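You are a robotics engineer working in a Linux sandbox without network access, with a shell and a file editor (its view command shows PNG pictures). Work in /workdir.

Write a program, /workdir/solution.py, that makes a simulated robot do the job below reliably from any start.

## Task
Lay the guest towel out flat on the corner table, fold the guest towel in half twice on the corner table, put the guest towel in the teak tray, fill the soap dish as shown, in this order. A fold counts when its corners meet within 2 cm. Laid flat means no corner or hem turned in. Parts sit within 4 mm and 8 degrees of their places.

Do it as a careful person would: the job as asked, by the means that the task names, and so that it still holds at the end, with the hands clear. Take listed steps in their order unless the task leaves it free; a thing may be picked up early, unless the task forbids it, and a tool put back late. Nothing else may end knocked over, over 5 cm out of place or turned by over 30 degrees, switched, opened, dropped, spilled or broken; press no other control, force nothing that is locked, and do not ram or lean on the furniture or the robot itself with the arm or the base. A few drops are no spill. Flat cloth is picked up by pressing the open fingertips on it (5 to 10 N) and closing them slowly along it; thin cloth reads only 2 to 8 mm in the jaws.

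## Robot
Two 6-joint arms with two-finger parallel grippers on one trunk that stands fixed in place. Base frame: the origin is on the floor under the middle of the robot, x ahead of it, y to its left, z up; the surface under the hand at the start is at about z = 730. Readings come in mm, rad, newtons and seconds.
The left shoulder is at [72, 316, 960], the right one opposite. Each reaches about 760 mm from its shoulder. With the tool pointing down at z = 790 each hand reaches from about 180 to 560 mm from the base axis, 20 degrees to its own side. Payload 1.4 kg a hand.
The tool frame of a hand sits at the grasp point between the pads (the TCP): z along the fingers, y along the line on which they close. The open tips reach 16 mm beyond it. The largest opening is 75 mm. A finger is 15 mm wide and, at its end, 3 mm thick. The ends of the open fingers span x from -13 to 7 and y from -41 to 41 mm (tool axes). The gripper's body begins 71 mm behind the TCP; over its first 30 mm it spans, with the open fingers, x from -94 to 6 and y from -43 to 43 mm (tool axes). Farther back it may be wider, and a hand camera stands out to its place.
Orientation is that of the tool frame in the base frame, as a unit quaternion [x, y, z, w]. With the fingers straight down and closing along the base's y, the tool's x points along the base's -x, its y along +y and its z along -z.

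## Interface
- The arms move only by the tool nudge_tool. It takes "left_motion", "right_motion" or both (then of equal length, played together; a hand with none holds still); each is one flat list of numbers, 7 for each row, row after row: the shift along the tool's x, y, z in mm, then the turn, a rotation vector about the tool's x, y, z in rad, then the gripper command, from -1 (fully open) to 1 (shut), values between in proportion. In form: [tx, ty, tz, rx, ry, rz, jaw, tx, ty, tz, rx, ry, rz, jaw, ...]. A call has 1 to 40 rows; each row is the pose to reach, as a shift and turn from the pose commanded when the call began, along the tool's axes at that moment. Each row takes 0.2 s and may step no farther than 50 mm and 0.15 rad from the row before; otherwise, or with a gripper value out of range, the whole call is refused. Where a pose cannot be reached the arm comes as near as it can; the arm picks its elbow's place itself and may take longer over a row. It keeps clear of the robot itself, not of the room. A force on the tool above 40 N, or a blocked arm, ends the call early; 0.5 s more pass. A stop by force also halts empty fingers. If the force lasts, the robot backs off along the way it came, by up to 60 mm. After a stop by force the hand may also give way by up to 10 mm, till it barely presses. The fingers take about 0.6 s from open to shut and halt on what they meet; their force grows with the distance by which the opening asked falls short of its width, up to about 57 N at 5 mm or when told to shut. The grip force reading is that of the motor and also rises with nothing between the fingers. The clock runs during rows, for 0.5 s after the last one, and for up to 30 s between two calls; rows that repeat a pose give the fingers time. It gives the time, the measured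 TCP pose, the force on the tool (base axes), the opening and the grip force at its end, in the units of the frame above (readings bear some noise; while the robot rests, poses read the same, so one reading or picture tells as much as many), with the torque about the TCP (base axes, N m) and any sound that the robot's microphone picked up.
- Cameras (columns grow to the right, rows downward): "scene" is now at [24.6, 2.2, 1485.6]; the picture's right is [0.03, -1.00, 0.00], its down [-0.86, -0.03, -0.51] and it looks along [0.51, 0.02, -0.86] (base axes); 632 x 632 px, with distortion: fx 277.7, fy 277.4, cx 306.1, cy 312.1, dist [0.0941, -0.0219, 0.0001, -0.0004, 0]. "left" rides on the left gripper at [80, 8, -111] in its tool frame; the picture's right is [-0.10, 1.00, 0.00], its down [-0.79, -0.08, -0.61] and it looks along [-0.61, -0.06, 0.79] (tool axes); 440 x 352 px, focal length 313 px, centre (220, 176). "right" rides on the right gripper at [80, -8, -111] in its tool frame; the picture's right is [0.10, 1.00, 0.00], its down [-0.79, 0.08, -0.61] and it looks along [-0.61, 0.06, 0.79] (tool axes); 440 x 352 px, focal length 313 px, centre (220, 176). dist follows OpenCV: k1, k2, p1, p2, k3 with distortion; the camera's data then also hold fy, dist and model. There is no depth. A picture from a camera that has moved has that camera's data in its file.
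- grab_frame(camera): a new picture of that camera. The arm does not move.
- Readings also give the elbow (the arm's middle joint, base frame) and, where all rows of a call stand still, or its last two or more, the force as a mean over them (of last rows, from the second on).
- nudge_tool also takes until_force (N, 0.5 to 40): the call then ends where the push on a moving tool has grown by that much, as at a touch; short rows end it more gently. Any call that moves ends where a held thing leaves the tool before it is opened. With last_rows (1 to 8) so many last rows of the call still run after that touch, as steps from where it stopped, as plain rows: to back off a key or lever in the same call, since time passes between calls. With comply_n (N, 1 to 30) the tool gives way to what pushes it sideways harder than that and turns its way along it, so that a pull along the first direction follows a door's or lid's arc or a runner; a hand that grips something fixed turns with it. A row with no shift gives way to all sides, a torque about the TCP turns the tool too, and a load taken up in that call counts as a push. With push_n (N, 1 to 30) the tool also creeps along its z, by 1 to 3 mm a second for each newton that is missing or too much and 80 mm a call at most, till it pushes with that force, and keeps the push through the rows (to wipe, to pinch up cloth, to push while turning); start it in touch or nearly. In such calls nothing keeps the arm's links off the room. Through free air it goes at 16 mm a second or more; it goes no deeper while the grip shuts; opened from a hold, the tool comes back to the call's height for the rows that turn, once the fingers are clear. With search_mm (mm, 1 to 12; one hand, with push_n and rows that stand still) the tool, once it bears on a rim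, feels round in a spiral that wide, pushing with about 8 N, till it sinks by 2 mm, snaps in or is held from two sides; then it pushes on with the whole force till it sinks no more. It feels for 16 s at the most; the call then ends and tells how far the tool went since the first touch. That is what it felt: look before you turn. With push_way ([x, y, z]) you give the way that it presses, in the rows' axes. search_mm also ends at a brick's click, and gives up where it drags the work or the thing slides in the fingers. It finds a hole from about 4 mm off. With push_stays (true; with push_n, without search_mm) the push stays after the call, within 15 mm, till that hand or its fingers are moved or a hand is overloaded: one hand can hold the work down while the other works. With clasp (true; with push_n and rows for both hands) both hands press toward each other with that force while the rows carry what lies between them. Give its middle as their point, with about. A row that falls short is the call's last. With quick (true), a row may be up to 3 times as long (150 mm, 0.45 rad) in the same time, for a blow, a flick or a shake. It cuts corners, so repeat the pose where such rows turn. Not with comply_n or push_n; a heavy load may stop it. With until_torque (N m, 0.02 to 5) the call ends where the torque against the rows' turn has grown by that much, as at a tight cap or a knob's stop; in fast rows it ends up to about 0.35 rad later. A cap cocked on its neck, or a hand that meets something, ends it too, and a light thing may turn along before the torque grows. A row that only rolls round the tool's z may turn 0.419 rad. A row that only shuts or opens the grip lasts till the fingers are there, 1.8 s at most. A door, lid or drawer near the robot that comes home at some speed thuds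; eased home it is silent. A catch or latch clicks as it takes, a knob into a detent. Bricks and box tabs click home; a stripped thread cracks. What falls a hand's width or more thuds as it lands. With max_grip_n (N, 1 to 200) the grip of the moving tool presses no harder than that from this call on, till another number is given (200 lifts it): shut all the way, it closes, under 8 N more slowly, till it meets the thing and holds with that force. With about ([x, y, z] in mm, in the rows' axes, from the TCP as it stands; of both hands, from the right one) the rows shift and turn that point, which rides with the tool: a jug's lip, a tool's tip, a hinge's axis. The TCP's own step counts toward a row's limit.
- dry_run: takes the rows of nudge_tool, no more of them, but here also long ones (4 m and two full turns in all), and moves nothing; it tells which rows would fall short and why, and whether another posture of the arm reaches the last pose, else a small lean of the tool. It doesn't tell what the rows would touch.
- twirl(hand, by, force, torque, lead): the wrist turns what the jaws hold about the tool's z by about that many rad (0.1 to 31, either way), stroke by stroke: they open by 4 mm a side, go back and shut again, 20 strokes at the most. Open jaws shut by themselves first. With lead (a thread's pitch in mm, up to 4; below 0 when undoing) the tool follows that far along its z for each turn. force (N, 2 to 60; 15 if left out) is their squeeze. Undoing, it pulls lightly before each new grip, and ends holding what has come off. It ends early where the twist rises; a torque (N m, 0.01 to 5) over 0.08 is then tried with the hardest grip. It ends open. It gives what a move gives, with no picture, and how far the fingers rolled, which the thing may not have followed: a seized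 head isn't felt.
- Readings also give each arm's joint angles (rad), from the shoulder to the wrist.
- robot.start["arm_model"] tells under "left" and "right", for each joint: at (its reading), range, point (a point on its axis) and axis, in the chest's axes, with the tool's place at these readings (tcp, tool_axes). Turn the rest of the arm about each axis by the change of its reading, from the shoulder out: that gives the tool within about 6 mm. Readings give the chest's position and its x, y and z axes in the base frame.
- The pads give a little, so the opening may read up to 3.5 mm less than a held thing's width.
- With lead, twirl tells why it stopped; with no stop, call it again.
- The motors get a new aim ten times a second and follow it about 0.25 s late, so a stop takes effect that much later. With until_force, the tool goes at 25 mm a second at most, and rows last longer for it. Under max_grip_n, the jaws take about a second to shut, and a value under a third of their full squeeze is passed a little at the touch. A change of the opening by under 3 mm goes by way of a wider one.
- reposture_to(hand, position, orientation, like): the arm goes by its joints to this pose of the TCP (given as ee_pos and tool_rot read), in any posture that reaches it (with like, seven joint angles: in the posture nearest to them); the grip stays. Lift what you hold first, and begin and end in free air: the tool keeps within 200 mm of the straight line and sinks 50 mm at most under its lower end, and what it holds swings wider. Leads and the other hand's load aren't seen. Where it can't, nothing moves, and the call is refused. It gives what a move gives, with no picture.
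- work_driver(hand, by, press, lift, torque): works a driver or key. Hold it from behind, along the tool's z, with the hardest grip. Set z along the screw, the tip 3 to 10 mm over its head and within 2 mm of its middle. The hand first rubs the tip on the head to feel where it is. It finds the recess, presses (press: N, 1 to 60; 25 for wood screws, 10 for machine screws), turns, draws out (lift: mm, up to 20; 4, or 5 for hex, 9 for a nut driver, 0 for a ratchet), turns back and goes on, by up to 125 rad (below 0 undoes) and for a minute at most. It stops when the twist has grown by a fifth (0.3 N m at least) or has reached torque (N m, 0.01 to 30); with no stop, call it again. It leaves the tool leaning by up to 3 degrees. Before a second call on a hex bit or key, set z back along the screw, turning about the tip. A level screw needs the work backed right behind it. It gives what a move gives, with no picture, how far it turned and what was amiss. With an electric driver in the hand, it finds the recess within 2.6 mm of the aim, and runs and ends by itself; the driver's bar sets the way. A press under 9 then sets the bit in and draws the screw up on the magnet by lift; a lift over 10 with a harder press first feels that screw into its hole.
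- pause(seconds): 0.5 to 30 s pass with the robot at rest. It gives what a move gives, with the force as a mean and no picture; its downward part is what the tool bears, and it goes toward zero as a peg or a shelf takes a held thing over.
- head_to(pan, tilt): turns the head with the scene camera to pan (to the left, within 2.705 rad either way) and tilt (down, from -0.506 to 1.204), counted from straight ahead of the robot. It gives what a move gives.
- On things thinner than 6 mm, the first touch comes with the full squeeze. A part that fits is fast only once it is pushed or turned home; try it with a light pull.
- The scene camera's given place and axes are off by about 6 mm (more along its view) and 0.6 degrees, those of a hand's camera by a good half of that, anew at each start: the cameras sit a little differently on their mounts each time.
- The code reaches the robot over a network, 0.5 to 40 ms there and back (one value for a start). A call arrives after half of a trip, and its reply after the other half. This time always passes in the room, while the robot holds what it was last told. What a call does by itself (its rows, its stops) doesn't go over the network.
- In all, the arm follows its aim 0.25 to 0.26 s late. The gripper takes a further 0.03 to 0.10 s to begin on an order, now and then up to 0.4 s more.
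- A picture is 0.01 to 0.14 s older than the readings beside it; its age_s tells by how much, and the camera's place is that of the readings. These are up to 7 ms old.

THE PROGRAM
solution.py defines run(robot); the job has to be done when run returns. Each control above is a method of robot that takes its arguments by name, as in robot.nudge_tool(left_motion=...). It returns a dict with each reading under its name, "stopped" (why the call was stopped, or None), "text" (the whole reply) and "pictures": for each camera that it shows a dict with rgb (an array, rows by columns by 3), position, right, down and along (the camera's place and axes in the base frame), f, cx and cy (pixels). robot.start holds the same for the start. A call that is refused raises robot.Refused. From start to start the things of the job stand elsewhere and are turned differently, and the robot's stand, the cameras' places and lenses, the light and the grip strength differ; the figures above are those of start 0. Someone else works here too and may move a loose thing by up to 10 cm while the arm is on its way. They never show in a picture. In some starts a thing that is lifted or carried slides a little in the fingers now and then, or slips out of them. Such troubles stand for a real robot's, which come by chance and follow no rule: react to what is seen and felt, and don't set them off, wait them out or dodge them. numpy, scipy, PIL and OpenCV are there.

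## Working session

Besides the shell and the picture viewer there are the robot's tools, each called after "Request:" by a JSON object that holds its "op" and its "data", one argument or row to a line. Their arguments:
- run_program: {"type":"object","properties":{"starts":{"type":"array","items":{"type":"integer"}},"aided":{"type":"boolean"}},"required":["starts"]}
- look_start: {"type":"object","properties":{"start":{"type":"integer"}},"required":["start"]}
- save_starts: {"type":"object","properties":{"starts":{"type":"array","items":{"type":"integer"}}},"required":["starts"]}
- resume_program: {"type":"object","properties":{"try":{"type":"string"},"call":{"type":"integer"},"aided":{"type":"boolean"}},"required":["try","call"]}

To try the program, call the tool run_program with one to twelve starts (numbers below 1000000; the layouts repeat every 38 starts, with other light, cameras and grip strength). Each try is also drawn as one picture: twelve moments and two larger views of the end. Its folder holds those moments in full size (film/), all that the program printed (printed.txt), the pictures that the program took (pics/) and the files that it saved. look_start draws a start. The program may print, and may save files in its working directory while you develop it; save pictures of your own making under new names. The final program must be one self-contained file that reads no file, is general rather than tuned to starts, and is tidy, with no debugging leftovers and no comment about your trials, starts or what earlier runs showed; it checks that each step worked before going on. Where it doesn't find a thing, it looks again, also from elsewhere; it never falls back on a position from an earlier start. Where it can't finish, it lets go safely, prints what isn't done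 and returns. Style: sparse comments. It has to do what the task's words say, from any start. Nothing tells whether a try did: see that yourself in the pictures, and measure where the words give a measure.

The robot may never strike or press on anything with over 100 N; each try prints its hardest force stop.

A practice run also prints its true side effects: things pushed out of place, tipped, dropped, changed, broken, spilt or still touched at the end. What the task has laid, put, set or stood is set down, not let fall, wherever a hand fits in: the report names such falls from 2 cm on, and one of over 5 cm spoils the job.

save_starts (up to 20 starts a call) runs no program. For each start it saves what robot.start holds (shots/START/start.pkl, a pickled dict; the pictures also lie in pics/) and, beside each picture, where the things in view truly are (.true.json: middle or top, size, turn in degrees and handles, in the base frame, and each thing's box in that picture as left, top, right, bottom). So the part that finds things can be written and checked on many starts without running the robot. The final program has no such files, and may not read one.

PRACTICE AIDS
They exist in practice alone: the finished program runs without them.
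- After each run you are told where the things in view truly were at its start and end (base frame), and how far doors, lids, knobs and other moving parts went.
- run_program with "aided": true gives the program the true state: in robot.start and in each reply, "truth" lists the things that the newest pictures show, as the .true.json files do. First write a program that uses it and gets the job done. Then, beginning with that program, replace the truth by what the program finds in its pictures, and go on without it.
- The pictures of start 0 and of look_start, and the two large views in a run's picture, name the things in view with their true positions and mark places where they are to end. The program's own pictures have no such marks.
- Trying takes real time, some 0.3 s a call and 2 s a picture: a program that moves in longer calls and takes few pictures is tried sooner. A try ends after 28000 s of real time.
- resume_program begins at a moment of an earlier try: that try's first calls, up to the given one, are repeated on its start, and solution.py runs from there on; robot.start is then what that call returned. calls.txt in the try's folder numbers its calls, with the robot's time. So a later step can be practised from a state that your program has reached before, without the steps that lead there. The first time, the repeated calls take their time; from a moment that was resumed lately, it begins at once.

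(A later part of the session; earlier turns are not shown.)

```bash
cd /workdir; cat src/g_towel.py; cat dev/x16.py; cat dev/tail.py dev/build.sh dev/vb.sh
```

```text
# ---------------------------------------------------------------- handling the towel

SIGNS = {"left": 1, "right": -1}
OTHER = {"left": "right", "right": "left"}
PINCH_OPENING = 52.0
TOUCH_Z = CLOTH_Z + TIP
PRESS = 17.0
PRESS_Z = TOUCH_Z - PRESS
NEAR = -TOWEL_WIDTH / 2


def pinch_point(corner, heading, margin=6):
    """Where to set the hand so that both fingertips stand just inside a corner."""
    inward = way(corner.out + np.pi + np.array([1, -1]) * (np.pi - corner.spread) / 2)
    depths = margin + PINCH_OPENING / 2 * np.abs(inward @ across(way(heading))) + 8 * np.abs(inward @ way(heading))
    return corner.tip + np.linalg.solve(inward, depths)


def tips_at(xy, stance, above=0):
    """The pose with the fingertips that far above a place on the cloth."""
    return np.append(at_height(xy, CLOTH_Z + above) - TIP * frame(stance)[:, 2], stance[3:6])


def trailing(length, run):
    """Stops (distance gone, height of the fingertips) that lay hanging cloth down with its hem trailing."""
    heights = np.array([1.06, 0.85, 0.55, 0.25, 0]) * length
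    return zip(np.array([0, 0.35, 0.72, 0.92, 1]) * length + np.array([0, 0.6, 0.8, 0.9, 1]) * (run - length), heights)


class Towel:
    """Lays the towel out on the site, a Rect whose first axis points away from the robot."""

    def __init__(self, bench, site):
        self.bench, self.arms, self.site = bench, bench.arms, site
        self.turns = {}

    def corners(self):
        view = self.bench.look()
        return find_corners(view, towel_outline(view, self.bench.table))

    def corner_stance(self, side, corner):
        turns = np.arange(-12, 12) * np.pi / 12
        costs = 0.5 * np.abs(wrap(turns, np.pi)) + 0.1 * np.abs(turns)
        return self.arms.stance(side, at_height(corner.tip - 30 * way(corner.out), PRESS_Z), corner.out + turns, costs)

    def quad(self):
        """The corners of the towel's outline by name, as in ("near", "left")."""
        view = self.bench.look()
        outline = towel_outline(view, self.bench.table)
        corners = towel_quad(view, outline)
        first = np.argmax([np.cos(corner.out - self.site.yaw - np.pi / 4) for corner in corners])
        names = (("far", "left"), ("near", "left"), ("near", "right"), ("far", "right"))
        return dict(zip(names, corners[first:] + corners[:first])), outline

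    def press(self, poses, tolerance=4):
        """Sets the fingertips down on the cloth."""
        arms = self.arms
        hover = {side: shifted(pose, z=16) for side, pose in poses.items()}
        arms.move({side: shifted(pose, arms.aim[side][:2] - arms.pose(side)[:2]) for side, pose in hover.items()}, speed=15, rest=1)
        arms.settle(hover, tolerance, 2)
        arms.move({side: shifted(arms.aim[side], z=pose[2] - PRESS - arms.aim[side][2]) for side, pose in poses.items()},
                  speed=15, rest=1)

    def gather(self, sides):
        """Closes the pressed fingertips along the cloth and lifts the pleat a little."""
        arms = self.arms
        peek('press', sides)  #D
        arms.move({side: np.append(shifted(arms.aim[side], z=6), SHUT) for side in sides}, speed=12, rest=1)
        arms.move({side: shifted(arms.aim[side], z=45) for side in sides}, speed=20)
        self.check_hold(sides)

    def pinch(self, side, corner):
        """Pinches a corner, aiming by the hand camera."""
        stance, _ = self.corner_stance(side, corner)
        self.arms.travel({side: np.append(tips_at(pinch_point(corner, stance[3]), stance, 28), PINCH_OPENING)})
        seen = fit_corner(self.bench.look(side), corner, 27)
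        note('pinch', side, corner.tip, 'seen', seen.tip - corner.tip, 'fit %.2f' % seen.fit, np.degrees([seen.out, seen.spread, *stance[3:]]))  #D
        if seen.fit < 0.15:
            raise Trouble("the towel's corner is not where it was")
        outward = self.site.yaw + SIGNS[side] * np.pi / 2
        self.turns[side] = outward + wrap(seen.out - outward) - stance[3]
        self.press({side: tips_at(pinch_point(seen, stance[3]), stance)})
        self.gather([side])

    def check_hold(self, sides):
        if any(self.arms.gap(side) < 1 for side in sides):
            raise Trouble("the towel is not in the fingers")

    def holding(self, side, local, height, out):
        """The pose over a place on the site in which the held corner points out (counted towards its own side)."""
        xy = self.site.world(local)
        ahead = bearing(side, xy)
        heading = self.site.yaw + SIGNS[side] * out - self.turns[side]
        return make_pose(xy, TOUCH_Z + height, np.clip(heading, ahead - 1.8, ahead + 1.8))

    def carry(self, stops, span, out, **options):
        """Moves both hands abreast through (depth on the site, height) stops."""
        self.arms.move({side: [self.holding(side, (depth, SIGNS[side] * span / 2), height, out) for depth, height in stops]
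                        for side in SIDES}, **{"speed": 25, **options})
        self.check_hold(SIDES)

    def stretch(self, depth, height, out, start, limit):
        """Parts the hands until the cloth holds them back; gives the span that it allows."""
        for span in np.arange(start, limit + 1, 25):
            self.carry([(depth, height)], span, out)
            reached = norm(self.arms.pose("left")[:3] - self.arms.pose("right")[:3])
            note('stretch', span, reached)  #D
            if span - reached > 11:
                break
        return reached - 0.5 * (span - reached)

    def release(self, strokes, opening=PINCH_OPENING):
        """Undoes the pinches: the fingertips spread the cloth as they open, and stroke it out."""
        arms = self.arms
        arms.move({side: [np.append(shifted(arms.aim[side], z=-14), SHUT),
                          np.append(shifted(arms.aim[side], 0.5 * stroke, -12), opening),
                          np.append(shifted(arms.aim[side], stroke, -10), opening)]
                   for side, stroke in strokes.items()}, speed=10, rest=1)
        arms.move({side: shifted(arms.aim[side], z=90) for side in strokes}, speed=20)

    def draw_tail(self, side):
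        """Lets the towel hang from one hand, then trails it so that its lowest corner lies free."""
        sign = SIGNS[side]
        top = self.site.world((-40, -sign * 130))
        ahead = bearing(side, top)
        start = self.arms.aim[side]
        hanging = make_pose(top, 1330, ahead, 1.5 * way(ahead))
        rising = make_pose((start[:2] + top) / 2, 1080, (start[3] + ahead) / 2, 0.6 * way(ahead))
        self.arms.move({side: [rising, hanging]}, speed=30, rest=3)
        self.check_hold([side])
        peek('hang')  #D
        self.arms.move({side: [self.holding(side, (-40, sign * aside), height, np.pi / 2)
                               for aside, height in ((70, 460), (250, 360), (290, 230))]}, speed=25)
        self.check_hold([side])

    def spread(self):
        """Works from any heap to a hold on both ends of a long edge."""
        arms = self.arms
        arms.park()
        options = [(self.corner_stance(side, corner), side, corner) for corner in self.corners()[:4] for side in SIDES]
        _, first, corner = min(options, key=lambda o: 0.05 * o[0][1] - o[2].quality
                               - 0.03 * SIGNS[o[1]] * np.sin(o[2].out - self.site.yaw))
        self.pinch(first, corner)
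        self.draw_tail(first)
        second = OTHER[first]
        self.pinch(second, max(self.corners(), key=lambda c: SIGNS[second] * self.site.local(c.tip)[1] + 60 * c.quality))
        span = self.stretch(NEAR + 250, 280, np.pi / 2, 480, 580) - 10
        peek('diag')  #D
        self.carry([(NEAR + 270 - gone, max(height, 30)) for gone, height in trailing(220, 260)], span, np.pi / 2)
        arms.move({second: self.holding(second, (NEAR + 5, SIGNS[second] * 230), 8, np.pi / 2)})
        self.release({second: np.zeros(2)})
        arms.park([second])
        expected = self.site.world((NEAR + 220, SIGNS[second] * 130))
        self.pinch(second, min(self.corners(), key=lambda c: norm(c.tip - expected) - 100 * c.quality))

    def lay(self):
        span = self.stretch(NEAR + 30, 320, np.pi / 4, 400, 500)
        self.carry([(NEAR - 35, 315)], span, np.pi / 4, rest=3)
        peek('edge')  #D
        self.carry([(NEAR - 35 + gone, height + 2) for gone, height in trailing(275, 300)], span, np.pi / 4, speed=20)
        peek('laid')  #D
        self.release({side: np.array([16, SIGNS[side] * 20]) @ self.site.axes for side in SIDES})
        peek('free', SIDES)  #D
        self.arms.park()

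    def trail(self, ends, direction, length, run):
        """Lays the hanging halves down on each other; the hands go that way and let go at the ends."""
        arms, stops = self.arms, list(trailing(length, run))
        ways = {side: [shifted(end, (gone - run) * direction, height) for gone, height in stops] for side, end in ends.items()}
        arms.move({side: [shifted(arms.aim[side], z=way[0][2] + 15 - arms.aim[side][2]), shifted(way[0], z=15)]
                   for side, way in ways.items()}, speed=20, rest=3)
        peek('up'); pairs()  #D
        arms.move(ways, speed=20, rest=1)
        self.check_hold(ends)
        peek('down'); pairs()  #D
        arms.move({side: [np.append(shifted(end, 15 * direction, 5), 60), shifted(end, 35 * direction, 75)]
                   for side, end in ends.items()}, speed=14)

    def fold_lengthwise(self):
        """Lifts the towel by the two ends of its middle line and trails both halves down together."""
        arms, site = self.arms, self.site
        quad, _ = self.quad()
        corners = {side: quad["near", side] for side in SIDES}

        def on_edge(side, distance, above=0):
            corner = corners[side]
            along = corner.out + np.pi + SIGNS[side] * corner.spread / 2
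            spot = corner.tip + distance * way(along) - 20 * SIGNS[side] * across(way(along))
            middle = at_height(spot + (TOWEL_WIDTH / 2 - distance) * way(along), TOUCH_Z)
            return tips_at(spot, arms.stance(side, middle, along + np.array([-0.5, 0.5]) * np.pi)[0], above)

        arms.travel({side: np.append(on_edge(side, 75, 28), PINCH_OPENING) for side in SIDES})
        for distance, search in ((85, 27), (TOWEL_WIDTH / 2 + 6, 6)):
            corners = {side: fit_corner(self.bench.look(side), corners[side], search, length=100,
                                        z=CLOTH_Z if search > 6 else (arms.pose(side)[:3] + TIP * frame(arms.pose(side))[:, 2])[2]) for side in SIDES}
            note('near', [(c.tip, np.degrees([c.out, c.spread]), round(c.fit, 2)) for c in corners.values()])  #D
            arms.move({side: shifted(arms.aim[side], z=TOUCH_Z + 20 - arms.aim[side][2]) for side in SIDES}, speed=20)
            poses = {side: on_edge(side, distance) for side in SIDES}
            self.press(poses, 1.5)
            note('miss', [arms.pose(s) - poses[s] for s in SIDES])  #D
        self.gather(SIDES)
        span = TOWEL_LENGTH - 40
        ends = {side: make_pose(site.world((NEAR + 60, SIGNS[side] * span / 2)), TOUCH_Z + 2,
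                                pose[3] - wrap(pose[3] - site.yaw - np.pi / 2, np.pi)) for side, pose in poses.items()}
        self.trail(ends, -site.axes[0], 130, 210)
def stripe(w,s,c,h):
    a=w.arms; b=w.bench
    v=b.look(s)
    m=(1-v.colours['teal'])*ramp(v.light,-1.5,-1)*v.clear
    def sc(t):
        t=np.asarray(t)[...,None,:]; u,d=product(np.linspace(-45,45,19),[-16,-13,-7,-4,4,7,13,16]).T
        pts=c+way(h+t[...,1])*u[:,None]+across(way(h))*(d+t[...,0])[...,None]
        return (v.read(m,at_height(pts,733))*np.sign(10-abs(d))).mean(-1)
    T=product(np.arange(-35,36,2),np.arange(-3,4)*.05); t,val=climb(sc,T[sc(T).argmax()],[1,.02]); note('stripe',t[0],np.degrees(t[1]),val)
    return c+across(way(h))*t[0],h+t[1]
def pp(t):
    peek(t); K=tw(); note(K.tolist()); print(t,*(K[1:]-K[0]).astype(int),'max',int(norm((K[:,None]-K)[...,:2 if K[:,2].max()<765 else 3]).max()))
def pair(a,tips,h,cant=.1):
    O={}
    for s,t in tips.items():
        ah,asd=product(np.arange(-.7,.91,.05),np.linspace(-cant,cant,5 if cant<.2 else 15)).T; hd=np.full(len(ah),bearing(s,t)+np.clip(wrap(h[s]-bearing(s,t)),-1.85,1.85))
        P=np.column_stack([np.zeros((len(ah),3)),hd,way(hd)*ah[:,None]+across(way(hd))*asd[:,None]]); P[:,:3]=t-TIP*frame(P)[:,:,2]
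        c=ah**2+(4 if cant<.2 else 1)*asd**2+.1*np.maximum(3-a.slack(s,P),0); k=np.argsort(c)[:150]
        O[s]=P[k],c[k],arm_chain(s,a.as_read(s,P[k]))
    (P,u,(_,A,r)),(Q,v,(_,B,_))=O.values()
    c=u[:,None]+v+.1*np.maximum(12-(norm(A[:,None,:,None]-B[None,:,None])-r[:,None]-r).min((2,3)),0)
    i,j=np.unravel_index(c.argmin(),c.shape); note('pair %.2f'%c[i,j],P[i,:3],np.degrees(P[i,3:]),Q[j,:3],np.degrees(Q[j,3:]))
    return dict(zip(tips,(P[i],Q[j])))
def line(a,stops,span):
    W=[pair(a,{s:at_height(np.array([x,y])+SIGNS[s]*span/2*way(h),735+z) for s in SIDES},{s:h for s in SIDES},.7) for x,y,z,h in stops]
    return {s:[p[s] for p in W] for s in SIDES}
def letgo(a,d):
    a.move({s:[np.append(shifted(a.aim[s],15*d,5),60),shifted(a.aim[s],35*d,75)] for s in SIDES},speed=14)
    a.move({s:shifted(a.aim[s],(20,SIGNS[s]*70),40) for s in SIDES}); a.park()
def fold1(w):
    a=w.arms; site=w.site; H={s:0 for s in SIDES}; h=0
    E={'left':np.array([526.,30]),'right':np.array([284.,30])}; far,near=E
    P=pair(a,{s:at_height(e,733.) for s,e in E.items()},H,.05)
    a.travel({s:np.append(shifted(P[s],(5,SIGNS[s]*10),28),56) for s in P})
    for s,e,k in zip(list(P),E.values(),(-25,45)):
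        c,hs=stripe(w,s,e+k*way(h),h); P[s]=shifted(P[s],c-k*way(hs)+12.5*across(way(h))-e)
    w.press(P,1.5); w.gather(SIDES); print([a.gap(s) for s in SIDES]); peek('held',SIDES)
    y=110; T=np.pi/2
    a.move(line(a,[(405,60,120,.1),(410,80,250,.5),(450,100,260,1),(480,y,250,T)],246),speed=20,rest=3); pp('up')
    a.move(line(a,[(480-g,y,z,T) for g,z in trailing(225,230)],246),speed=20,rest=1); pp('down')
    letgo(a,np.array([-.5,0])); pp('half'); keep('half',w=w)
def fold2(w):
    a=w.arms; OP=VAR.get('op',75); H={s:0 for s in SIDES}
    Q,o=w.quad(); note([(k,q.tip) for k,q in Q.items()])
    E={'left':(Q['far','left'].tip+Q['far','right'].tip)/2-[22,0],'right':(Q['near','left'].tip+Q['near','right'].tip)/2+[15,0]}
    P=pair(a,{s:at_height(e,729.) for s,e in E.items()},H,.05)
    a.travel({s:np.append(shifted(P[s],(5,SIGNS[s]*80),36),OP) for s in P})
    for s,k in (('left','far'),('right','near')):
        c=fit_corner(w.bench.look(s),Q[k,s],27,z=736); note(s,c.tip-Q[k,s].tip,c.fit); P[s]=shifted(P[s],c.tip-Q[k,s].tip)
    w.press(P,1.5); w.gather(SIDES); print([a.gap(s) for s in SIDES]); peek('held',SIDES)
    span=norm(E['left']-E['right'])-3; T=np.pi/2; y=100
    a.move(line(a,[(380,y,100,0),(390,y,160,.5),(400,y,160,1)],span),speed=20)
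    for run in VAR.get('runs',(170,100,135)):
        a.move(line(a,[(430,y,160,T)],span),speed=20,rest=3); pp('up'); peek('up',['right'])
        a.move(line(a,[(430-g,y,z+10,T) for g,z in trailing(125,run)],span),speed=15,rest=1); pp('down%d'%run)
    letgo(a,np.array([-1,0])); pp('q'); keep('q',w=w)
def experiment(robot):
    w=restore()['w']; w.arms.obstacles[0]=Arms(robot).obstacles[0]
    if VAR.get('f1'): fold1(w)
    fold2(w)


# ================================================================ development only
import pickle as _pk, time as _tm, traceback as _tb
np.set_printoptions(precision=1, suppress=True, linewidth=200)
_G = {'truth': {}, 'n': 0, 'calls': 0, 't': 0}
def _w(*a):
    with open('log.txt', 'a') as f: print(*[round(float(x), 2) if isinstance(x, (float, np.floating)) else x for x in a], file=f)
def note(*a): _w('#', *a)
def tw():
    t = _G['truth'].get('guest towel')
    return t and np.array(t['own_corners'])
def peek(name, cams=('scene',)):
    if not _G['aided']: return
    for c in cams: _G['robot'].grab_frame(camera=c, _name=name)
def keep(name, **state):
    for v in state.values(): pass
    _w('@ keep', name, 'call', _G['calls'])
    _pk.dump((_G['calls'], _freeze(state)), open('keep_%s.pkl' % name, 'wb'))
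def _freeze(o):
    if isinstance(o, _Proxy): return ('__robot',)
    if isinstance(o, dict): return {k: _freeze(v) for k, v in o.items()}
    if isinstance(o, (list, tuple)): return type(o)(_freeze(v) for v in o)
    if hasattr(o, '__dict__') and type(o).__name__ in globals(): return ('__obj', type(o).__name__, id(o), _freeze(o.__dict__))
    return o
def _thaw(o, seen):
    if isinstance(o, tuple) and len(o) and isinstance(o[0], str) and o[0] == '__robot': return _G['robot']
    if isinstance(o, tuple) and len(o) and isinstance(o[0], str) and o[0] == '__obj':
        if o[2] not in seen:
            seen[o[2]] = object.__new__(globals()[o[1]]); seen[o[2]].__dict__.update(_thaw(o[3], seen))
        return seen[o[2]]
    if isinstance(o, dict): return {k: _thaw(v, seen) for k, v in o.items()}
    if isinstance(o, (list, tuple)): return type(o)(_thaw(v, seen) for v in o)
    return o
def restore():
    _G['calls'], s = _pk.loads(KEPT); return _thaw(s, {})
class _Proxy:
    def __init__(s, r): s._r = r; s.start = r.start; s.Refused = r.Refused; s._see(r.start)
    def _see(s, r): _G['truth'].update({t['name']: t for t in r.get('truth') or []})
    def __getattr__(s, name):
        def call(_name='', **kw):
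            t0 = _tm.time(); r = getattr(s._r, name)(**kw); s._see(r); _G['calls'] += 1
            if name == 'grab_frame':
                _G['n'] += 1; c = kw['camera']; fn = 'p%03d_%s%s' % (_G['n'], c[0], _name and '_' + _name)
                p = dict(r['pictures'][c]); p['rgb'] = cv2.imencode('.png', p['rgb'])[1]
                _pk.dump((p, r.get('truth'), _G.get('last')), open(fn + '.pkl', 'wb'))
                t = [t for t in r.get('truth') or [] if t['name'] == 'guest towel']
                _w('%d pic' % _G['calls'], fn, *([str(np.array(t[0]['own_corners']).astype(int).tolist()).replace(' ', ''), t[0]['lies_open'], t[0]['top_z']] if t and c == 'scene' else []))
            else:
                _G['last'] = {k: v for k, v in r.items() if k not in ('pictures', 'text', 'truth')}; _G['t'] = r['time_s']
                o = ['%d t%.0f' % (_G['calls'], r['time_s']), '' if name == 'nudge_tool' else name]
                for h in SIDES:
                    if h + '_motion' in kw or kw.get('hand') == h:
                        p = pose_of(h, r[h + '_ee_pos'], Rotation.from_quat(r[h + '_tool_rot']).as_matrix())
                        o += [h[0], 'n%d' % (len(kw.get(h + '_motion', [])) // 7), p[:3], np.degrees(p[3:]).round().astype(int), 'F', np.round(r[h + '_ft_force']).astype(int), 'g', r[h + '_finger_gap']]
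                odd = [l for l in r['text'].split('\n') if not l.startswith(('time_s', 'left_', 'right_', 'chest', 'head', 'left joints allow', 'right joints allow', 'hardest', 'stops so'))]
                _w(*o, *(['!!', r['stopped'], odd] if odd or r['stopped'] else []))
            return r
        return call
_main = globals().get('experiment') or run
def run(robot):
    _G['aided'] = 'truth' in robot.start; _G['robot'] = _Proxy(robot); t0 = _tm.time()
    try: _main(_G['robot'])
    except Exception:
        _w(_tb.format_exc()); print(_tb.format_exc()[-400:])
    print('calls', _G['calls'], 'sim', _G['t'], 'real', int(_tm.time() - t0))
def pairs(t=''):
    K = tw()
    if K is not None: note('PAIRS', t, '3-0', K[3]-K[0], '2-1', K[2]-K[1], '1-0', K[1]-K[0], 'max', int(norm(K[:,None]-K).max()))
#!/bin/bash
# build.sh [experiment.py|-] [kept.pkl]
cd /workdir
{ cat src/[a-z]_*.py; [ -n "$1" ] && [ "$1" != - ] && cat dev/$1; [ -n "$2" ] && python3 -c "print('KEPT=%r'%open('$2','rb').read())"; cat dev/tail.py; } > solution.py
python3 -m py_compile solution.py && echo built
#!/bin/bash
# vb.sh experiment kept "dict args"
cd /workdir; dev/build.sh $1 $2 >/dev/null && echo "VAR=dict($3)" >> solution.py
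```

```bash
cd /workdir; cat src/b_vision.py src/d_clothvision.py src/d_partvision.py
```

```text
# ---------------------------------------------------------------- pictures

def sample(image, uv):
    """Interpolates the image at pixel places; zero outside it."""
    flat = np.asarray(uv, np.float32).reshape(-1, 2)
    count = len(flat)
    flat = np.pad(flat, ((0, -count % 512), (0, 0))).reshape(-1, 512, 2)
    values = cv2.remap(image, np.clip(flat, -9, 9999), None, cv2.INTER_LINEAR)
    return values.reshape((-1,) + image.shape[2:])[:count].reshape(np.shape(uv)[:-1] + image.shape[2:])


def ramp(values, zero, one):
    return np.clip((values - zero) / (one - zero), 0, 1).astype(np.float32)


def disc(radius):
    return cv2.getStructuringElement(cv2.MORPH_ELLIPSE, (2 * int(round(radius)) + 1,) * 2)


class View:
    """A picture with its camera, and for each colour how surely a pixel has it."""

    def __init__(self, picture):
        self.rgb = cv2.GaussianBlur(np.asarray(picture["rgb"], np.float32), (0, 0), 0.6)
        self.eye = np.array(picture["position"], float)
        self.axes = np.array([picture["right"], picture["down"], picture["along"]], float).T
        self.focal = np.array([picture["f"], picture.get("fy", picture["f"])], float)
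        self.centre = np.array([picture["cx"], picture["cy"]], float)
        self.lens = np.array(picture.get("dist", np.zeros(5)), float)
        self.colours = self._classify()

    def _classify(self):
        red, green, blue = np.moveaxis(np.log(self.rgb + 4), -1, 0)
        warm, cool = red - green, blue - green
        ahead = at_height(product(np.arange(220, 660, 5), np.arange(-500, 600, 5)), TABLE_Z)
        tints = self.read(np.dstack([warm, cool, green]), ahead)
        table = np.array([0.09, -0.39, 5.1])
        tints = tints[(np.abs(tints - table) < [0.14, 0.2, 0.9]).all(1)]
        if len(tints) > 30:
            table = np.median(tints[tints[:, 2] >= np.median(tints[:, 2])], 0)
        warm, cool, light = warm - table[0], cool - table[1], green - table[2]
        lit = ramp(light, -2.7, -2.3)
        self.light = light
        self.tints = {
            "blue": 0.6 * ramp(cool - warm, 0.05, 0.35) + 0.4 * ramp(cool - warm, 0.35, 1.0),
            "wood": ramp(warm, 0.05, 0.4),
            "pink": ramp(warm + cool, 0.03, 0.25) * ramp(warm, -0.04, 0.02),
        }
        return {
            "teal": ramp(warm, -0.2, -0.42) * ramp(cool + warm, 0.1, -0.1) * lit,
            "blue": ramp(cool + warm, 0.0, 0.15) * ramp(cool - warm, 0.45, 0.62) * lit,
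            "wood": ramp(warm, 0.12, 0.26) * ramp(cool, -0.08, -0.22),
            "brass": ramp(warm - cool, -0.1, 0.4),
            "pink": ramp(warm + cool, 0.1, 0.22) * ramp(warm, 0.04, 0.1) * ramp(light, -1.1, -0.8),
            "beige": ramp(np.abs(warm), 0.16, 0.08) * ramp(np.abs(warm + cool), 0.22, 0.1) * ramp(light, -0.8, -0.3),
        }

    def pixels(self, points):
        seen = (np.asarray(points, float) - self.eye) @ self.axes
        x, y = np.moveaxis(seen[..., :2] / np.maximum(seen[..., 2:], 1), -1, 0)
        k1, k2, p1, p2, k3 = self.lens
        r2 = np.minimum(x * x + y * y, 3.5)
        gain = 1 + r2 * (k1 + r2 * (k2 + r2 * k3))
        bent = [x * gain + 2 * p1 * x * y + p2 * (r2 + 2 * x * x), y * gain + p1 * (r2 + 2 * y * y) + 2 * p2 * x * y]
        return np.stack(bent, -1) * self.focal + self.centre

    def read(self, image, points):
        return sample(image, self.pixels(points))

    def chart(self, image, grid, z):
        """The image as seen from straight above, true to scale at height z."""
        return self.read(image, at_height(grid.points, z))

    def cover(self, points):
        """Marks the pixels that the hull of these points covers."""
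        seen = (points - self.eye) @ self.axes
        flat = np.float32(seen[:, :2] / np.maximum(seen[:, 2:], 1))
        hull = points[cv2.convexHull(flat, returnPoints=False)[:, 0]]
        border = self.pixels(np.linspace(hull, np.roll(hull, -1, 0), 12, axis=1).reshape(-1, 3))
        mask = np.zeros(self.rgb.shape[:2], np.float32)
        return cv2.fillPoly(mask, [np.round(16 * np.clip(border, -2000, 2000)).astype(np.int32)], 1, shift=4)


def box_points(rect, height):
    return np.vstack([at_height(rect.corners(), TABLE_Z), at_height(rect.corners(), TABLE_Z + height)])


def plate_cover(view):
    plate = product([-60, PLATE_FRONT + 10], [-PLATE_SIDE - 10, PLATE_SIDE + 10])
    return view.cover(at_height(plate, PLATE_Z))


def find_table(view):
    """The table top, by the drop in brightness across its four edges."""
    shown = 1 - plate_cover(view)
    layers = np.dstack([view.light, view.colours["beige"], shown])

    def drop(inner, outer):
        fall = np.clip(inner[..., 0] - outer[..., 0], -0.1, 0.4)
        return fall * (0.3 + inner[..., 1]) * (inner[..., 2] * outer[..., 2] > 0.99)

    step, found = 6.0, []
    depth, length = (np.array(TABLE_SIZE) / step).astype(int)
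    for yaw in np.radians(np.arange(-60, 61, 1.5)):
        grid = Grid(Rect(500 * way(yaw), yaw, (1200, 2400)), step)
        chart, total = view.chart(layers, grid, TABLE_Z), 0
        for axis, half, extent in ((1, depth // 2, (1, length)), (0, length // 2, (depth, 1))):
            for sign in (1, -1):
                edge = drop(np.roll(chart, 2 * sign, axis), np.roll(chart, -sign, axis))
                total = total + np.roll(cv2.blur(edge, extent), -sign * half, axis)
        total += 0.5 * cv2.blur(chart[..., 1], (depth, length))
        fits = grid.rect.grown(-np.array(TABLE_SIZE) / 2).distance(grid.points) < -20
        found.append(grid.peak(total * fits) + (yaw,))
    _, centre, yaw = max(found, key=lambda item: item[0])

    def score(guess):
        rect = Rect(guess, guess[2], TABLE_SIZE)
        rings = [[rect.grown(sign * margin).outline(60) for margin in (4, 8, 14)] for sign in (-1, 1)]
        return drop(*view.read(layers, at_height(rings, TABLE_Z))).mean()

    best, value = climb(score, [*centre, yaw], [8, 8, 0.02])
    return Rect(best, best[2], TABLE_SIZE) if value > 0.05 else None


def card_points(foot, yaw, spots):
    """Places on the leaflet's face, given as (to the left, up) from the middle of its foot."""
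    left, up = np.moveaxis(np.asarray(spots, float), -1, 0)
    xy = np.multiply.outer(left, across(way(yaw))) + np.multiply.outer(up * CARD_SLOPE, way(yaw))
    return at_height(np.asarray(foot)[..., None, :2] + xy, TABLE_Z + up)


def find_card(view, table):
    """The leaflet's foot line, by the pattern of its pictures."""
    patch = product([-24, 0, 24], [-14, 0, 14])
    blue = np.vstack([patch + spot for spot in ((115, 195), (125, 82), (-5, 75), (-165, 72), (-110, 72))])
    wood = patch * 0.6 + (-22, 208)
    blank = np.vstack([product([58, -66, -205], [50, 75, 100]), product(np.linspace(-190, 190, 12), [12, 135])])
    inks = cv2.GaussianBlur(np.dstack([view.colours["blue"], view.colours["wood"]]), (0, 0), 1.5)

    def score(foot, yaw):
        ink = [view.read(inks, card_points(foot, yaw, spots)) for spots in (blue, wood, blank)]
        return ink[0][..., 0].mean(-1) + 0.3 * ink[1][..., 1].mean(-1) - ink[2].sum(-1).mean(-1)

    feet = table.world(product(np.arange(-20, 220, 8), np.arange(-360, 480, 8)))
    trials = [(score(feet, yaw), yaw) for yaw in table.yaw + np.arange(-0.3, 0.31, 0.1)]
    values, yaw = max(trials, key=lambda trial: trial[0].max())
    best, value = climb(lambda guess: score(guess, guess[2]), [*feet[values.argmax()], yaw], [4, 4, 0.04])
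    return Rect(best, best[2], (0, CARD_WIDTH)) if value > 0.25 else None


def find_box(view, evidence, table, name):
    """Where the thing's outline in the picture holds the most evidence."""
    size, grid = SIZES[name], Grid(table.grown(30), 5.0)
    chart, found, knob = view.chart(evidence, grid, TABLE_Z + size[2] / 2), [], 0
    if name == "lid":
        brass = view.chart(view.colours["brass"], grid, TABLE_Z + KNOB_HEIGHT)
        blue = view.chart(np.maximum(evidence, 0), grid, TABLE_Z + size[2])
        knob = cv2.blur(brass, (3, 3)) * ramp(cv2.blur(blue, (11, 11)), 0.4, 0.65)
    stamp = Grid(Rect((0, 0), table.yaw, [10 * np.ceil(norm(size[:2]) / 10)] * 2), grid.step)
    for yaw in np.radians(np.arange(0, 180, 10)):
        kernel = ramp(Rect((0, 0), yaw, size).distance(stamp.points), 5, 0)
        found.append(grid.peak(cv2.filter2D(chart, -1, kernel / kernel.sum()) + knob) + (yaw,))
    share, centre, yaw = max(found, key=lambda item: item[0])

    grid = Grid(Rect(centre, 0, [1.8 * size[0]] * 2), size[0] / 130)
    chart = view.chart(evidence, grid, TABLE_Z)

    def score(guess):
        rays = box_points(Rect(guess, guess[2], size), size[2]) - view.eye
        shadow = (view.eye + rays * (TABLE_Z - view.eye[2]) / rays[:, 2:])[:, :2]
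        hull = cv2.convexHull(np.round(16 * grid.cells(shadow)).astype(np.int32))
        return (cv2.fillConvexPoly(np.zeros_like(chart), hull, 1, shift=4) * chart).sum()

    best, _ = climb(score, [*centre, yaw], [4, 4, 0.08])
    return Rect(best, best[2], size), share


def find_things(view, table, card, stacked=()):
    """The tray and the soap set; the parts named in stacked lie in the dish already."""
    face = product([-CARD_WIDTH / 2, CARD_WIDTH / 2], [25, CARD_HEIGHT])
    free = view.cover(box_points(table, 30)) * (1 - view.cover(card_points(card.centre, card.yaw, face)))
    free *= 1 - plate_cover(view)
    things = {}
    for name in ("tray", "lid", "dish", "drainer", "bar"):
        if name not in stacked:
            parts = (name, *stacked) if name == "dish" else (name,)
            shade = np.max([view.colours[COLOURS[part]] for part in parts], 0)
            rect, share = find_box(view, shade * free - view.colours["beige"], table, name)
            if share > 0.2:
                things[name] = rect
                free *= 1 - view.cover(box_points(rect.grown(3), SIZES[name][2]))
    return things


# ---------------------------------------------------------------- seeing the towel

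CLOTH_Z = TABLE_Z + 3


class Corner:
    """A tip of the towel's outline; out is the heading in which it points."""

    def __init__(self, tip, out, spread=np.pi / 2, fit=0.0):
        self.tip, self.out, self.spread, self.fit = np.array(tip[:2], float), out, spread, fit

    @property
    def quality(self):
        """Near one for a true corner that lies flat."""
        return self.fit - 0.5 * abs(self.spread - np.pi / 2)


def cloth_evidence(view):
    other = np.max([view.colours[name] for name in ("beige", "wood", "pink", "blue")], 0)
    return view.colours["teal"] - other


def fit_corner(view, guess, search=0, z=CLOTH_Z, length=70):
    """Fits a wedge to the cloth's border near a guessed corner."""
    evidence = cloth_evidence(view)

    def score(wedges, depths=(-4, -1.5, 1.5, 4)):
        wedges = np.asarray(wedges)[..., None, :]
        edge, along, depth = product([-1, 1], np.linspace(5, length, 14), depths).T
        heading = way(wedges[..., 2] + np.pi + edge * wedges[..., 3] / 2)
        points = wedges[..., :2] + heading * along[:, None] - across(heading) * (edge * depth)[:, None]
        return (view.read(evidence, at_height(points, z)) * np.sign(depth)).mean(-1)

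    offsets = np.arange(-search, search + 1, 3.0)
    trials = product(offsets, offsets, np.arange(-2, 3) * 0.1, [0]) + [*guess.tip, guess.out, guess.spread]
    best, fit = climb(score, trials[score(trials, (-7, -3, 3, 7)).argmax()], [2, 2, 0.05, 0.08])
    return Corner(best, best[2], best[3], fit)


def towel_outline(view, table):
    """Evenly spaced points round the towel, anticlockwise, with its white stripe filled in."""
    grid = Grid(table.grown(60), 2.0)
    teal = np.uint8(view.chart(view.colours["teal"], grid, CLOTH_Z) > 0.5)
    mask = cv2.morphologyEx(cv2.morphologyEx(teal, cv2.MORPH_OPEN, disc(1)), cv2.MORPH_CLOSE, disc(8))
    contours = cv2.findContours(mask, cv2.RETR_EXTERNAL, cv2.CHAIN_APPROX_NONE)[0]
    contour = max(contours, key=cv2.contourArea, default=None)
    if contour is None or cv2.contourArea(contour) < 500:
        raise Trouble("the towel is not in sight")
    points = ndimage.gaussian_filter1d(grid.xy(contour[::-1, 0]), 1, axis=0, mode="wrap")
    run = np.cumsum(norm(points - np.roll(points, 1, 0)))
    marks = np.arange(0, run[-1], 2.0)
    return np.column_stack([np.interp(marks, run, axis, period=run[-1]) for axis in points.T])


def find_corners(view, outline):
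    """The tips of an outline, the most corner-like first."""
    before, after = unit(np.roll(outline, 20, 0) - outline), unit(np.roll(outline, -20, 0) - outline)
    spread = (angle_of(before) - angle_of(after)) % (2 * np.pi)
    tips = np.flatnonzero((spread == ndimage.minimum_filter1d(spread, 31, mode="wrap")) & (spread < 2.3))
    guesses = [Corner(outline[k], angle_of(-before[k] - after[k]), spread[k]) for k in tips]
    return sorted((fit_corner(view, guess, 3, length=48) for guess in guesses), key=lambda corner: -corner.quality)


def towel_quad(view, outline):
    """The four corners of a towel that lies as a rectangle, anticlockwise."""
    box = cv2.boxPoints(cv2.minAreaRect(np.float32(outline))).astype(float)
    box = box[np.argsort(angle_of(box - box.mean(0)))]
    outs = angle_of(unit(box - np.roll(box, 1, 0)) + unit(box - np.roll(box, -1, 0)))
    return [fit_corner(view, Corner(tip, out), 24) for tip, out in zip(box, outs)]


# ---------------------------------------------------------------- seeing with the hand cameras

FINGER_OUTLINE = np.array([(-25, 0.7, -25), (-5.5, 0.7, 16), (5.2, 0.7, 16), (5.2, 3.2, 16), (3.7, 8, -12), (3.5, 21, -40)])
ROUNDING = {"bar": 5.0}
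MATTNESS = {"blue": 0.2, "wood": 0.5, "pink": 1.0}


def on_fingers(points, hand, gap):
    """Places in the room of points given on one finger, for both fingers."""
    return hand[:3] + (np.add(points, [0, gap / 2, 0]) * [[[1, 1, 1]], [[1, -1, 1]]]) @ frame(hand).T


class HandView(View):
    """A hand camera's picture, put right by what is known of the hand's tilt and the camera's mount."""

    def __init__(self, picture, hand, as_read, gap, mount):
        turn = frame(hand) @ frame(as_read).T
        axes = {key: turn @ picture[key] for key in ("right", "down", "along")}
        eye = hand[:3] + turn @ (picture["position"] - hand[:3]) + mount @ list(axes.values())
        super().__init__({**picture, **axes, "position": eye})
        self.hand, self.gap = hand, gap
        self.clear = np.ones(self.rgb.shape[:2], np.float32)
        tip, root = FINGER_OUTLINE[:5], [*FINGER_OUTLINE[[0, 4]], (4, 33, -62), (-70, 0, -62), (4, 0, -75)]
        palm = on_fingers(product([-94, 6], [-90, 90], [-68, -90]), hand, 0)[0]
        for hull in (*on_fingers(tip, hand, gap), *on_fingers(root, hand, gap), palm):
            self.hide(hull)

    def hide(self, hull):
        self.clear *= 1 - cv2.dilate(self.cover(hull), disc(4))


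def find_mount(views):
    """The shift of a hand camera, along its own axes, that puts the fingers where it sees them."""
    outline = np.linspace(FINGER_OUTLINE[:-1], FINGER_OUTLINE[1:], 9, axis=1)[:, 1:-1].reshape(-1, 3)
    inward = np.repeat([(0, 1, 0), (0, 1, 0), (-0.8, 0, -0.6), (0, -1, 0), (0, -1, 0)], 7, 0)

    def score(shifts, depth):
        total = 0
        for view in views:
            shift = (np.asarray(shifts) @ view.axes.T)[..., None, None, :]
            inner, outer = (view.read(view.rgb, on_fingers(outline + sign * depth * inward, view.hand, view.gap) - shift)
                            for sign in (1, -1))
            total = total + np.tanh((outer.max(-1) - inner.max(-1)) / 150).mean((-1, -2))
        return total

    trials = product(*[np.arange(-8, 9, 1.0)] * 2, np.arange(-12, 13, 4.0))
    return climb(lambda shift: score(shift, 0.5), trials[score(trials, 1.2).argmax()], [0.5, 0.5, 2])[0]


def edge_points(name, places, eye, count):
    """Points along a part's edges, their inward ways and their weights; a place is the pose of its foot."""
    places, radius = np.asarray(places), ROUNDING.get(name, 0.0)
    half = np.array(SIZES[name]) / 2 - radius
    face, level, along = product(range(4), [1, -1], np.linspace(-0.9, 0.9, count)).T
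    outward, axes = way(face * np.pi / 2), np.swapaxes(frame(places) @ DOWN, -1, -2)
    local = at_height((outward + across(outward) * along[:, None]) * half[:2], radius + half[2] * (1 + level))
    points = places[..., None, :3] + local @ axes
    facing = ramp(((eye - points) * (at_height(outward, 0.0) @ axes)).sum(-1), 0, 4)
    normal = unit(np.cross(at_height(across(outward), 0.0) @ axes, eye - points))
    weights = np.where(level > 0, 1 - facing * MATTNESS[COLOURS[name]], facing * MATTNESS[COLOURS[name]])
    return points + normal * radius, -normal, weights


def step_across(view, image, points, inward):
    """The change of an image across edge points, and whether those are in clear sight."""
    clear = view.read(view.clear, points + inward) * view.read(view.clear, points - inward) > 0.99
    return view.read(image, points + inward) - view.read(image, points - inward), clear


def edge_score(view, name, places, depth, count):
    points, inward, weights = edge_points(name, places, view.eye, count)
    inward *= depth * max(SIZES[name][0] / 150, 1)
    tint, clear = step_across(view, view.tints[COLOURS[name]], points, inward)
    contrast = ramp(norm(step_across(view, view.rgb, points, inward)[0]), 5, 45)
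    return ((tint + contrast * ramp(tint, 0, 0.1)) * weights * clear).sum(-1) / (2 * (weights * clear).sum(-1) + 0.6 * count)


def snap_to_edges(view, name, place, guess, doubt):
    pixel = norm(place[:3] - view.eye) / view.focal[0]
    tint, plain = view.tints[COLOURS[name]], view.rgb / 255
    for image, reach in ((tint, 7), (tint, 4), (plain, 2), (plain, 2)):
        points, inward, weights = edge_points(name, place, view.eye, 20)
        depths = pixel * np.linspace(-reach, reach, 41)[:, None]
        step, clear = step_across(view, image, points + depths[..., None] * inward, pixel * inward)
        step = ndimage.gaussian_filter1d(step if image is tint else norm(step), 10 / reach, axis=0, mode="nearest")
        best = step.argmax(0)
        weights = weights * clear.all(0) * (best % 40 > 0) * ramp(step.max(0), 0.03, 0.15)
        edges = points + depths[best] * inward

        def misses(trial):
            moved, normal, _ = edge_points(name, trial, view.eye, 20)
            miss = ((moved - edges) * normal).sum(1) / (0.2 * reach * pixel)
            return np.append(weights * np.sign(miss) * np.sqrt(np.log1p(miss ** 2)), (trial - guess) / doubt)

        place = least_squares(misses, place, x_scale=[1, 1, 1, 0.02, 0.02, 0.02], ftol=1e-4).x
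    return place


def fit_part(view, name, guess, doubt):
    """The place where the part's edges show best, and how well (up to one); doubt is in (xy, z, yaw, lean)."""
    def span(limit, step):
        return np.arange(-(limit // step), limit // step + 1) * step

    def best_near(place, offsets, turns, depth):
        trials = place + product(offsets, offsets, [0], turns, [0], [0])
        return trials[edge_score(view, name, trials, depth, 5).argmax()]

    rough = best_near(guess, span(doubt[0], 3), span(doubt[2], 0.06), 4)
    sight = view.eye - rough[:3] - UP * SIZES[name][2]
    found = []
    for rise in span(doubt[1], 10):
        place = shifted(rough, rise * sight[:2] / sight[2], rise)
        place = best_near(place, span(min(doubt[0], 12), 1.5), span(min(doubt[2], 0.065), 0.03), 2)
        place = snap_to_edges(view, name, place, guess, np.repeat(doubt, [2, 1, 1, 2]))
        found.append((place, edge_score(view, name, place, 1.0, 12)))
    return max(found, key=lambda item: item[1])
```

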